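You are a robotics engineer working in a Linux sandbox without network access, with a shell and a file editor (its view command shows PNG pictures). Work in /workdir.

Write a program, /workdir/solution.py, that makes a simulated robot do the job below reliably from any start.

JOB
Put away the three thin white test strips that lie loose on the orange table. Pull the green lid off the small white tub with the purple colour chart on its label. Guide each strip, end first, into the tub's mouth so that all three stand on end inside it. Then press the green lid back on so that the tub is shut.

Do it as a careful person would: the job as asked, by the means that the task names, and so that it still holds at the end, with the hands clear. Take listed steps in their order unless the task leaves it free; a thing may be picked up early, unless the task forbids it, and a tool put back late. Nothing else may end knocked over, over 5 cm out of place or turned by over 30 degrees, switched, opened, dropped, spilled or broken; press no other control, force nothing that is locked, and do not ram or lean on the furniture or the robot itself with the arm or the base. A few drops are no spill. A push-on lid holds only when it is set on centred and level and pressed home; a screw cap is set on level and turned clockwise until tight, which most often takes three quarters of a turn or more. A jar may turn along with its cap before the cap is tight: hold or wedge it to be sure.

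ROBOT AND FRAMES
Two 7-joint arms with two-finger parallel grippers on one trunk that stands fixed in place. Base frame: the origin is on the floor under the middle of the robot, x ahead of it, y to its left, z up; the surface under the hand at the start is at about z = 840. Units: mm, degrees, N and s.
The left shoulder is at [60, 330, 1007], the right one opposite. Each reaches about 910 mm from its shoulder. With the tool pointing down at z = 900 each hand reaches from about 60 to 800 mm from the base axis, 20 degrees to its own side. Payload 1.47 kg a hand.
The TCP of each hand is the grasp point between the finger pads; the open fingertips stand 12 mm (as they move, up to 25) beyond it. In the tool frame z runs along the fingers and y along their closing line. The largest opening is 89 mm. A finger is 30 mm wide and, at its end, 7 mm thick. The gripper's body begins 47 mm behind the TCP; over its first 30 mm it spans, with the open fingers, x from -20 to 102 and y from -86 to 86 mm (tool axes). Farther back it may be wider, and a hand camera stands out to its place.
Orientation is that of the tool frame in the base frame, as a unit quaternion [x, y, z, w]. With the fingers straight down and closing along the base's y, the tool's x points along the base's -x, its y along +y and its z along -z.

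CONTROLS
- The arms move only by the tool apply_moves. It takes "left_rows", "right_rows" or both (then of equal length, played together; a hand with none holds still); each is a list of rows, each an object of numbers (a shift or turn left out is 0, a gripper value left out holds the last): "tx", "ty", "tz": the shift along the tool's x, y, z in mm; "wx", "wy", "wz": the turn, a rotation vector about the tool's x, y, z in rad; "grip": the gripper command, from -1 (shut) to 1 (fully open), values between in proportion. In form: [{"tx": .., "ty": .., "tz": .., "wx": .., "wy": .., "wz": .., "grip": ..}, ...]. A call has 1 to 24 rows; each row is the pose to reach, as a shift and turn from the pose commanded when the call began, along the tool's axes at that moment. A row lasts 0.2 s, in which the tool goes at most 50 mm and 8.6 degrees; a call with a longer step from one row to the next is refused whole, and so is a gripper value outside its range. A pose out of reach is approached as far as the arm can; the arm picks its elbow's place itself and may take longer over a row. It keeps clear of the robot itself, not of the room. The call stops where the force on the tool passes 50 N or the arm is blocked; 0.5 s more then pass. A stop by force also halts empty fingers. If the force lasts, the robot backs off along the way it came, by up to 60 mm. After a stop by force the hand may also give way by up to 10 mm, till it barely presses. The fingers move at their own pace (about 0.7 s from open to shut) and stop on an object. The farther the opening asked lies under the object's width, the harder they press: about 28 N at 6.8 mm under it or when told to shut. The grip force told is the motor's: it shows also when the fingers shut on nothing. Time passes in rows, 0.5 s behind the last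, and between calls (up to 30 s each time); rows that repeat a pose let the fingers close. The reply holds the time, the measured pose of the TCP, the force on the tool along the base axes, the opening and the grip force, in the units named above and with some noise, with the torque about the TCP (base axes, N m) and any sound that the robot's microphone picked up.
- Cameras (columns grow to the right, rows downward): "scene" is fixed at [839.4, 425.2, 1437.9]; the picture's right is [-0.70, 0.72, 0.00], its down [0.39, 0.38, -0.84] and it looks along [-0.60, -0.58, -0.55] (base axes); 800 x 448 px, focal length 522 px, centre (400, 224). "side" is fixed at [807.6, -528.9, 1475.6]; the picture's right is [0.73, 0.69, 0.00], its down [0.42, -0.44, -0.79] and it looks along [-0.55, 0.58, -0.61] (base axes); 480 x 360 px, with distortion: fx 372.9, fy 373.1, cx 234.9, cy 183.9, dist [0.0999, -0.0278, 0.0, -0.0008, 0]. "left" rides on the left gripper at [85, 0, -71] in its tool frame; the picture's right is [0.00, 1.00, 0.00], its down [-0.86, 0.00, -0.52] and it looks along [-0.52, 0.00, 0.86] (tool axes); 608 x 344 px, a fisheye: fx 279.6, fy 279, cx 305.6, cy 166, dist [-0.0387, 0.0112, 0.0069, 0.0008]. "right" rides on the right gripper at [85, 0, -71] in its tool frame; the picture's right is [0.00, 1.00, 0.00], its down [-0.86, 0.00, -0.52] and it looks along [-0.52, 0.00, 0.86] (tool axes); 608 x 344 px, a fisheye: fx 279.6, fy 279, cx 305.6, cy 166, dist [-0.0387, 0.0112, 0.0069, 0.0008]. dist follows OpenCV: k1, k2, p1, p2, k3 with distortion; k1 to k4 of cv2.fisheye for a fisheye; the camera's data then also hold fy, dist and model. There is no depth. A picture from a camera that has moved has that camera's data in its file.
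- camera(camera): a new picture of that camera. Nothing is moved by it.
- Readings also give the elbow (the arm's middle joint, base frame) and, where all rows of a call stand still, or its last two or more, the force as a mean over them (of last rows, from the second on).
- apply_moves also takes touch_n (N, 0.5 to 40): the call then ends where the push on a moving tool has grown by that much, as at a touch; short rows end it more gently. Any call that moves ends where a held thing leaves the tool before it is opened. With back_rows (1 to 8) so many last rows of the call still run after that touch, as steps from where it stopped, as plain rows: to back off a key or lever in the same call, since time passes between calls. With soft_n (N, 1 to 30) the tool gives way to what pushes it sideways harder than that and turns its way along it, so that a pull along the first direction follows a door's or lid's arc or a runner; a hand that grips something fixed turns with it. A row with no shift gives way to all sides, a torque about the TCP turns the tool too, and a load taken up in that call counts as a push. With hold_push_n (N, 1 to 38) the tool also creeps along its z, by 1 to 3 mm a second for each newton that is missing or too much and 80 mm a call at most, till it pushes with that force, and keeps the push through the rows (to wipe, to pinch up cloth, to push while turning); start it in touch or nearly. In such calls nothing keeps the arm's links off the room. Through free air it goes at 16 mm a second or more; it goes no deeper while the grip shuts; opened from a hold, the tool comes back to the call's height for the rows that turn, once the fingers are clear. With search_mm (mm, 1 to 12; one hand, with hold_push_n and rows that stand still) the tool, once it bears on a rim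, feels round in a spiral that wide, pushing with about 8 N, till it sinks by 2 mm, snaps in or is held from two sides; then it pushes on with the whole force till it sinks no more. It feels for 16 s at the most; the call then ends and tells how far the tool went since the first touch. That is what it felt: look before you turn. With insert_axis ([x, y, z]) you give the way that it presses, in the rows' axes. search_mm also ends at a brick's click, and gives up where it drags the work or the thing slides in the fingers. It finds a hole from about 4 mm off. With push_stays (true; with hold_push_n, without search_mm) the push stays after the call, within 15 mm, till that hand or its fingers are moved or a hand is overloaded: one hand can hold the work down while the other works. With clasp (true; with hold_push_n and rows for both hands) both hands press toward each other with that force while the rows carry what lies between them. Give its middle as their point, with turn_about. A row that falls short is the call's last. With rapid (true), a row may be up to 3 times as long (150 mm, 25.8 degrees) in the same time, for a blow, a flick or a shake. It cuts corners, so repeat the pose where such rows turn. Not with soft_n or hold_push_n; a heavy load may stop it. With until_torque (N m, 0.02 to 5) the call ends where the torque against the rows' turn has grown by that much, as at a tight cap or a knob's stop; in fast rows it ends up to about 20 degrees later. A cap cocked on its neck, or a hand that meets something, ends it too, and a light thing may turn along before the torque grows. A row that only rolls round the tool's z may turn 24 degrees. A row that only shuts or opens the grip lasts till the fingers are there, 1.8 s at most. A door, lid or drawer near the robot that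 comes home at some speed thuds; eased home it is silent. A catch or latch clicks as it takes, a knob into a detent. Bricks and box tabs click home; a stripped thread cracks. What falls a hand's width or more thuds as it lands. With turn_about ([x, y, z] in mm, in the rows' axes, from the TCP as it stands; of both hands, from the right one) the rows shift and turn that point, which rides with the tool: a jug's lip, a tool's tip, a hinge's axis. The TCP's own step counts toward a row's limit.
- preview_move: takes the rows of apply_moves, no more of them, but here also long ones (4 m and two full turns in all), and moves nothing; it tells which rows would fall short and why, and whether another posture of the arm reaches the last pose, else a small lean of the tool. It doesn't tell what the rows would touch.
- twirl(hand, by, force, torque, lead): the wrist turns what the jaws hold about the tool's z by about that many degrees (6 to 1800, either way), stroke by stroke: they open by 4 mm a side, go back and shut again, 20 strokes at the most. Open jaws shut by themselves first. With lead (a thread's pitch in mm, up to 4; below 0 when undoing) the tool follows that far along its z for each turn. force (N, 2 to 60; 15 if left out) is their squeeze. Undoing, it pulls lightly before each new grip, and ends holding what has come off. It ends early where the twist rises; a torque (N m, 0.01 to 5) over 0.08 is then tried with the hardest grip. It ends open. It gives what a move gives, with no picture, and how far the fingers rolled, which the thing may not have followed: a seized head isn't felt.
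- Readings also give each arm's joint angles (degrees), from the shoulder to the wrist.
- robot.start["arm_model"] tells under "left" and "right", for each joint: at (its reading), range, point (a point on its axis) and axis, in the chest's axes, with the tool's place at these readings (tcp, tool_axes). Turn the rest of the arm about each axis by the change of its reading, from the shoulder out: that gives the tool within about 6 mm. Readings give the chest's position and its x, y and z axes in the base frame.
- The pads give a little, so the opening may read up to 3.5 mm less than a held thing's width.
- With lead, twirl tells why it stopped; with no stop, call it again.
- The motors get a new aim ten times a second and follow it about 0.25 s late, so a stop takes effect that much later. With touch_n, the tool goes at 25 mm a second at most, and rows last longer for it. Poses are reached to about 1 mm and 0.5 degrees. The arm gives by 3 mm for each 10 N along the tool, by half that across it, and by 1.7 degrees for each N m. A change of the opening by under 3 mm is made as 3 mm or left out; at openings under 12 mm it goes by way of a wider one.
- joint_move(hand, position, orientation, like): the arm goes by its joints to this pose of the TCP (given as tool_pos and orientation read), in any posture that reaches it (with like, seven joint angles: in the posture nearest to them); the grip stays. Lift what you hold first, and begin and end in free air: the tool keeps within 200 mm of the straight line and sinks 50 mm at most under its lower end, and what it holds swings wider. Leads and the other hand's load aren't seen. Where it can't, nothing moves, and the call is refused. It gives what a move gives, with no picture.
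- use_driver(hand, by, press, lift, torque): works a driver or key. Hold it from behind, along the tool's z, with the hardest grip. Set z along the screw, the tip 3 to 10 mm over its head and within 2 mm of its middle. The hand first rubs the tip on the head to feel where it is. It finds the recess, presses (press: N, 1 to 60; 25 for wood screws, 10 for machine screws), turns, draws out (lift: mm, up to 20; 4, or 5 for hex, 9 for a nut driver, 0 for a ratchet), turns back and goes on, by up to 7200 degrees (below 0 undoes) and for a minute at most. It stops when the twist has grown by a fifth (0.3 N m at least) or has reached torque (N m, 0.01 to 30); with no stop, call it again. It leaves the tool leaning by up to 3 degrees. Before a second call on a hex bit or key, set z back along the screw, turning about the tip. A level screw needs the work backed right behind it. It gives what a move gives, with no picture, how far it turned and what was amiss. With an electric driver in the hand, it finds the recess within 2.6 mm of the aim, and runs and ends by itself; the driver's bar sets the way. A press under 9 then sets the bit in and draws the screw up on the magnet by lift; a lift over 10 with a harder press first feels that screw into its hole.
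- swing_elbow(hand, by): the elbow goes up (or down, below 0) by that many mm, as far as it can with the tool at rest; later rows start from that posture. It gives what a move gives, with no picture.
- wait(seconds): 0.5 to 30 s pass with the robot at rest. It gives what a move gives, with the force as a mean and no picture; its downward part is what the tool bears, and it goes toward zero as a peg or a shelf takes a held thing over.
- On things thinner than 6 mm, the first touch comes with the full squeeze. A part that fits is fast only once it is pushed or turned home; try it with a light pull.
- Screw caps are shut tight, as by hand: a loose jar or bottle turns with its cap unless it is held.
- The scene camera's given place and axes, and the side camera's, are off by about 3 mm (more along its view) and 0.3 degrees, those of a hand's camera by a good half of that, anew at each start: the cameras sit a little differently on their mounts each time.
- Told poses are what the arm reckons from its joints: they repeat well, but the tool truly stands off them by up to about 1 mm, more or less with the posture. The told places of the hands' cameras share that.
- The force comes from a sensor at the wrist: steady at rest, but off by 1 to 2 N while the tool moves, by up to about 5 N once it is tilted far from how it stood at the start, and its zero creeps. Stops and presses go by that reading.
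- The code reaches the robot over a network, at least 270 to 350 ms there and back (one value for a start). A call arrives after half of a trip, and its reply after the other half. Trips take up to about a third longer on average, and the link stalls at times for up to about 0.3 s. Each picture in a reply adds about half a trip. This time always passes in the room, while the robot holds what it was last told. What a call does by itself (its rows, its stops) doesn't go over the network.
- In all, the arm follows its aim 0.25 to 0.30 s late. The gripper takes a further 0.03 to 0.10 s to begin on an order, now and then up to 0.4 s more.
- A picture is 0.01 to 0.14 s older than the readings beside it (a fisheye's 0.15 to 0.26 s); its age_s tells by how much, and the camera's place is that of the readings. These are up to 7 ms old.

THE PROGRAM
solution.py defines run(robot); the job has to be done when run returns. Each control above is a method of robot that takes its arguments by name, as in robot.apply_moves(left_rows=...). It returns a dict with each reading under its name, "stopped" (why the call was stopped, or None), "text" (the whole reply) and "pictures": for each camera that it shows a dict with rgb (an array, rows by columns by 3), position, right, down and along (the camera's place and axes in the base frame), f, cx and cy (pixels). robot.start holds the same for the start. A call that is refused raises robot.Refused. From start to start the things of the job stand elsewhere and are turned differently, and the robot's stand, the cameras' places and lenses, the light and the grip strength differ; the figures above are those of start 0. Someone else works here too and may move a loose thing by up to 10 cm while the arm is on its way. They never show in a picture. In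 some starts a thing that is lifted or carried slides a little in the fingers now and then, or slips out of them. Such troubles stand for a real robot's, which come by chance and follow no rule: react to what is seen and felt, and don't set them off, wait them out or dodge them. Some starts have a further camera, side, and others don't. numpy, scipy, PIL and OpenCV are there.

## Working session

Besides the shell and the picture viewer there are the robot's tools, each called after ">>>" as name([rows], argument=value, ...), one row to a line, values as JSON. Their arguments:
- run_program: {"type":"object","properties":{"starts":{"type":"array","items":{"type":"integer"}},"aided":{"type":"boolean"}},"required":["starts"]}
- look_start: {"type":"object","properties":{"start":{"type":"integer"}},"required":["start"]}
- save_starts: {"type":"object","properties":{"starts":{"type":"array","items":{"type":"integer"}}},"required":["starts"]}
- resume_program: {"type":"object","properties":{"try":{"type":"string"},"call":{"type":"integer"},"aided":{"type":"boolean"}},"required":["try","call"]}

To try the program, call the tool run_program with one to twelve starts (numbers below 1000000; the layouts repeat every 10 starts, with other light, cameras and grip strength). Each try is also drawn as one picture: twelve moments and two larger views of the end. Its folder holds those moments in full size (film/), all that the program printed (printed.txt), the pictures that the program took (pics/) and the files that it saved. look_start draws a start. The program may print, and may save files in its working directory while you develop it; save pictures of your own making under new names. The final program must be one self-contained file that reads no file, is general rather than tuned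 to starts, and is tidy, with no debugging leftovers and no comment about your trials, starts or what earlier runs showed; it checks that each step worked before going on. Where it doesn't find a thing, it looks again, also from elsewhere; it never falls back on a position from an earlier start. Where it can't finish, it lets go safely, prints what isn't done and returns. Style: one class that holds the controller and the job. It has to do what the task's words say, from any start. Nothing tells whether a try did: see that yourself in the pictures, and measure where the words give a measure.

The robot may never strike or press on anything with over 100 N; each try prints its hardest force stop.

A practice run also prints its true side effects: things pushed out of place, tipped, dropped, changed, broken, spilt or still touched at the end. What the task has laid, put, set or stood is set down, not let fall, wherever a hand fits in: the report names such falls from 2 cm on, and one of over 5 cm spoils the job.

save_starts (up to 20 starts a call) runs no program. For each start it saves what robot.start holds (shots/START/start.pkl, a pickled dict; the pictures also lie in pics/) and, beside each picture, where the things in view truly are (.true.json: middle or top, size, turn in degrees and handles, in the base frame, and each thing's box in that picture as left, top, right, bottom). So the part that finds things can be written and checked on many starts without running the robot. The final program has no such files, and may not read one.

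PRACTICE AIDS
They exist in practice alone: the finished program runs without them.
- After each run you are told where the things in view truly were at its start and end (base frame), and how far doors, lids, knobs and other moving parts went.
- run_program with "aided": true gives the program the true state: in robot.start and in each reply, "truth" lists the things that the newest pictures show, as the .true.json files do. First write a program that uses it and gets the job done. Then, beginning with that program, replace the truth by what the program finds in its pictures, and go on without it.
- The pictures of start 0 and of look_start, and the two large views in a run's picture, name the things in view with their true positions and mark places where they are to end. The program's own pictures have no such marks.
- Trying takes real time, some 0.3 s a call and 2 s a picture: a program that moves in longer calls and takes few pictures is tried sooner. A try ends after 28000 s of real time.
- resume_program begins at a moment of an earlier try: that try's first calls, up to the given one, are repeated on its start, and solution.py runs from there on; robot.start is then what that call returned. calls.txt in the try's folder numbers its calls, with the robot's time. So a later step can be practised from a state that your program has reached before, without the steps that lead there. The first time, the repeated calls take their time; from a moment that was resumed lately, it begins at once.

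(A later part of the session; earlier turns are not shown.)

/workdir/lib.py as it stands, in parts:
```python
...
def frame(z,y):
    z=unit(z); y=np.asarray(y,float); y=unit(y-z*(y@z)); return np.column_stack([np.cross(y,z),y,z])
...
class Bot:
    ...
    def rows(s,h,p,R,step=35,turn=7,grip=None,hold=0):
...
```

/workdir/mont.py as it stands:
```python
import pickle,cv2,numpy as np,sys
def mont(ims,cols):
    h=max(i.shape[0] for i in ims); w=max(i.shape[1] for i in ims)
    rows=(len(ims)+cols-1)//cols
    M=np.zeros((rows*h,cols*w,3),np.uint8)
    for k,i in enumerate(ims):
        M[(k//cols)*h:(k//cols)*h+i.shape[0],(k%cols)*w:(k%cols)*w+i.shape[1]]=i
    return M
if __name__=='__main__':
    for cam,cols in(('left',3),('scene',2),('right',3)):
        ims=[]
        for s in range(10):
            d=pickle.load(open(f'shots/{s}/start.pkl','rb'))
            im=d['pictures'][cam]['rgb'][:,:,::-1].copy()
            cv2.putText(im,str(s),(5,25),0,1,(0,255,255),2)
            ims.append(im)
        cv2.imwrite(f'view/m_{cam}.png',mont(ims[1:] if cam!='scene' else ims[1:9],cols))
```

View /workdir/view/a.png

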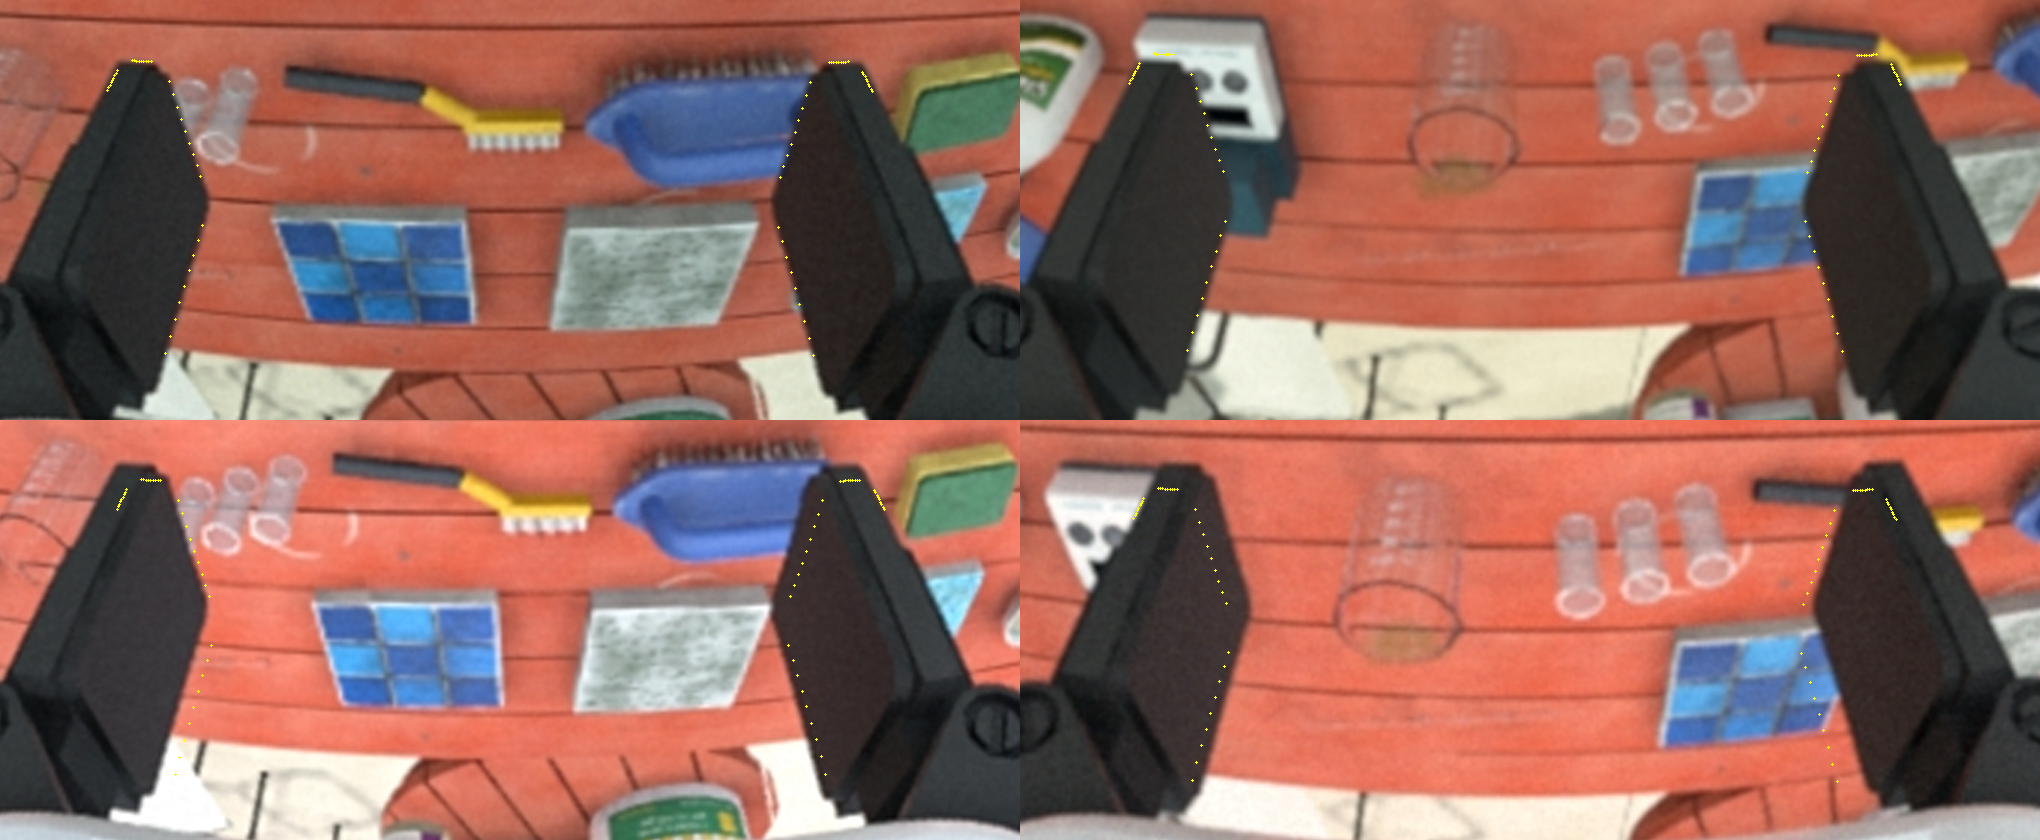

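```bash
cd /workdir; mkdir -p src; cat > src/00_head.py <<'E'
"""Put three loose test strips into their tub and shut it again.

One hand holds the tub from the side while the other pulls the lid off and lays
it down. Each strip is pinched at one end from above, swung upright and lowered
into the tub while the other hand's camera watches. The lid is then set back on
the held tub and pressed home. Lengths are in mm, forces in N, and a pose is a
(position, rotation matrix) pair in the base frame.
"""
import itertools

import cv2
import numpy as np
from scipy import ndimage
from scipy.spatial.distance import cdist
from scipy.spatial.transform import Rotation

HANDS = ("left", "right")
OTHER = {"left": "right", "right": "left"}
SIDE = {"left": 1, "right": -1}
UP = np.array([0.0, 0.0, 1.0])

TABLE_Z = 840.0
STRIP_LENGTH, STRIP_WIDTH, STRIP_COUNT = 75.0, 5.0, 3
TUB_RADIUS, TUB_HEIGHT = 21.0, 88.0
LID_RADIUS, LID_HEIGHT = 23.7, 13.0
SHUT_HEIGHT = 91.0

FULL_OPENING = 89.0
FINGER_TIP = 25.0          # how far the shut fingers reach beyond the TCP
FINGER_HALF = 15.0         # half the width of a finger
BITE = 10.0                # length of strip between the pads
TRAVEL_HEIGHT = 260.0      # TCP over the table, for moves by the joints

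MAP_ORIGIN, MAP_SIZE, MAP_CELL = np.array([150.0, -650.0]), (750, 1300), 2.0


class StripJob:
    """The controller of the two arms, and the job."""

E
cat > src/20_geom.py <<'E'
    # -------------------------------------------------------------- geometry

    @staticmethod
    def heading(azimuth):
        """The level unit vector at an azimuth in degrees."""
        a = np.radians(azimuth)
        return np.stack([np.cos(a), np.sin(a), 0 * a], axis=-1)

    @staticmethod
    def azimuth(vector):
        return np.degrees(np.arctan2(vector[..., 1], vector[..., 0]))

    @classmethod
    def aim(cls, azimuth, dip=90.0):
        """Fingers along an azimuth with the camera on top, then dipped."""
        d = np.radians(dip)
        z = cls.heading(azimuth) * np.cos(d) - UP * np.sin(d)
        y = cls.heading(azimuth - 90)
        return np.column_stack([np.cross(y, z), y, z])

    @staticmethod
    def lattice(spans, step):
        """All shifts within +-spans on a regular grid, as rows."""
        axes = [np.arange(-round(s / step), round(s / step) + 1) * step for s in spans]
        return np.stack(np.meshgrid(*axes), axis=-1).reshape(-1, len(spans))

    def over(self, point, height):
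        """The point straight over another, at a height above the table."""
        return np.array([point[0], point[1], self.table + height])

E
cat > src/50_vision.py <<'E'
    # -------------------------------------------------------------- pictures

    def prepare(self, hand, picture):
        """Correct a picture's camera place and add its colour maps."""
        rgb = picture["rgb"].astype(np.float32)
        r, g, b = cv2.split(rgb)
        orange = (r > 1.45 * g) & (r > 1.6 * b) & (r > 60) & (g - b < 0.4 * (r - b))
        wood = np.median(rgb[orange], axis=0) if orange.any() else np.array([2.0, 1.0, 1.0])
        grey_share = (wood[1] + wood[2]) / (2 * wood[0])
        return dict(
            picture,
            position=picture["position"] + self.pose(hand)[1] @ self.camera_shift[hand],
            orange=orange.astype(np.float32),
            pale=(((g + b) / 2 - grey_share * r) / ((1 - grey_share) * wood[0])).astype(np.float32),
            green=np.clip((g - np.maximum(r, 0.85 * b)) / (g + 25) / 0.35, -1, 1),
            bright=(rgb.max(axis=2) / wood[0]).astype(np.float32))

    def look(self, hand):
        return self.prepare(hand, self.robot.camera(camera=hand)["pictures"][hand])

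    @staticmethod
    def project(picture, points):
        """Pixels of base-frame points in a hand camera's fisheye picture."""
        offset = points - picture["position"]
        x, y, z = (offset @ picture[axis] for axis in ("right", "down", "along"))
        radius = np.hypot(x, y) + 1e-9
        angle = np.arctan2(radius, z)
        scale = angle * np.polyval([*picture["dist"][::-1], 1], angle ** 2) / radius
        return np.stack([picture["cx"] + picture["f"] * x * scale,
                         picture["cy"] + picture["fy"] * y * scale], axis=-1) - 0.5

    @staticmethod
    def pixel_values(image, pixels):
        return ndimage.map_coordinates(image, [pixels[..., 1], pixels[..., 0]], order=1)

    def sample(self, picture, layer, points):
        return self.pixel_values(picture[layer], self.project(picture, points))

    def best_shift(self, score, spans, steps):
        """Coarse-to-fine search of the shift that scores highest."""
        best, spans = np.zeros(len(spans)), np.array(spans, float)
        for step in steps:
            shifts = best + self.lattice(spans, step)
            scores = score(shifts, step)
            best, spans = shifts[np.argmax(scores)], np.minimum(spans, 2 * step)
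        return best, float(scores.max())

    def calibrate(self, hand, pictures):
        """Find a hand camera's true place from the outline of its open fingers.

        The last picture is the present one. The others show the same fingers
        against other ground, so that nothing dark is left behind them.
        """
        edges = [((15, 50.9, 4), (15, 50.9, 8), (0, 1, 0)),
                 ((14.2, 46.5, 11.2), (14.2, 49.5, 11.2), (1, 0, 1)),
                 ((-10, 45.5, 12), (10, 45.5, 12), (0, -1, 0)),
                 ((-15, 44.4, -18), (-15, 44.4, 6), (0, -1, 0))]
        position, rotation = self.pose(hand)
        picture = pictures[-1]
        light = np.minimum(np.max([p["bright"] for p in pictures], axis=0), 0.9)
        points, normals = [], []
        for (first, last, out), side in itertools.product(edges, (1, -1)):
            to_base = rotation * [1, side, 1]
            edge = position + np.linspace(first, last, 7) @ to_base.T
            a, b, c = self.project(picture, np.array([edge[0], edge[-1], edge[0] + to_base @ out]))
            normal = np.array([a[1] - b[1], b[0] - a[0]]) / np.linalg.norm(b - a)
            points += list(edge)
            normals += [normal * np.sign(normal @ (c - a))] * len(edge)
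        points, normals = np.array(points), np.array(normals)

        def contrast(shifts, step):
            pixels = self.project(picture, points + (shifts @ rotation.T)[:, None])
            reach = normals * max(1.0, 2 * step)
            return (self.pixel_values(light, pixels + reach)
                    - self.pixel_values(light, pixels - reach)).mean(axis=1)

        shift, quality = self.best_shift(contrast, (7, 7, 7), (1, 0.3, 0.1))
        if quality > 0.15:
            self.camera_shift[hand] = self.camera_shift[hand] - shift
        self.note("camera", hand, self.camera_shift[hand], quality)  # DEV

E
cat > t.py <<'E'
import pickle,json,glob,time
src=''.join(open(f'src/{n}.py').read() for n in('00_head','20_geom','50_vision'))+'''
    def __init__(s,d): s.state=d; s.camera_shift={h:np.zeros(3) for h in HANDS}; s.table=840
    def pose(s,h): return np.array(s.state[h+'_tool_pos']),Rotation.from_quat(s.state[h+'_orientation']).as_matrix()
    def note(s,*a): s.noted=a
'''
exec(src)
from mont import mont
np.set_printoptions(precision=2,suppress=True,linewidth=170)
S=[];ims=[]
for s in range(20):
    d=pickle.load(open(f'shots/{s}/start.pkl','rb')); j=StripJob(d)
    for h in HANDS:
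        pic=j.prepare(h,d['pictures'][h]); j.calibrate(h,[pic]); R=j.pose(h)[1]
        S.append([*(np.array([pic[k] for k in('right','down','along')])@R@j.camera_shift[h]),j.noted[-1]])
        if s in(1,7,8,14):
            x,y=np.meshgrid(np.arange(300,760,1.),np.arange(-450,550,1.),indexing='ij')
            w=j.sample(pic,'pale',np.stack([x,y,0*x+842],-1))
            t=cv2.morphologyEx(cv2.GaussianBlur(w,(0,0),1),cv2.MORPH_TOPHAT,cv2.getStructuringElement(cv2.MORPH_ELLIPSE,(15,15)))
            ims.append(cv2.cvtColor(np.clip(t*800,0,255).astype(np.uint8),cv2.COLOR_GRAY2BGR))
S=np.array(S); print(S.T); print(S.mean(0),S.std(0))
cv2.imwrite('view/a.png',cv2.resize(mont(ims,2),None,fx=.8,fy=.8,interpolation=cv2.INTER_AREA))
E
time python3 t.py
```

```text
[[-0.1  -0.3   1.9  -2.9  -0.11  0.7   0.4  -0.4   1.4  -2.2  -2.21  1.    1.8   0.51  2.6  -1.2   1.1   0.6   0.7  -0.4  -0.6   1.   -0.3  -0.1  -1.    2.7   2.2
  -2.3  -1.5  -0.1   0.4  -2.5   0.1   0.1  -2.9  -0.1   1.   -1.5  -2.7   4.2 ]
 [-0.09 -0.81  2.27  3.67 -1.7   0.31  0.98 -0.54 -0.05  2.44  2.12 -0.03  1.12  2.36  1.75  1.94 -0.33  1.01  0.47  2.14 -0.87 -0.19  0.63 -0.21  0.09  0.81  0.75
   0.72  0.3  -0.3   1.04  1.76  2.19 -1.14  0.04  0.48  1.6   0.6   0.63  1.6 ]
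 [-0.05  0.56 -1.43 -1.06  1.66  0.65  2.82  2.24 -0.5  -1.91  2.09  2.56 -1.66  3.06  1.16  2.58  0.15 -0.32 -1.35  1.29  0.29 -1.63 -0.08  1.51 -1.11 -1.73  2.44
  -0.62 -2.04  1.46  2.73  0.36  0.62 -2.56  4.58  0.17 -1.48  0.36 -3.94 -2.65]
 [ 0.38  0.34  0.38  0.36  0.39  0.37  0.36  0.37  0.4   0.31  0.38  0.38  0.36  0.29  0.37  0.34  0.42  0.41  0.39  0.29  0.4   0.38  0.4   0.33  0.37  0.33  0.37
   0.35  0.39  0.29  0.35  0.34  0.38  0.29  0.39  0.33  0.42  0.4   0.4   0.32]]
[-0.03  0.74  0.23  0.36] [1.62 1.13 1.86 0.04]
real	0m3.553s
user	0m3.356s
sys	0m0.306s
```

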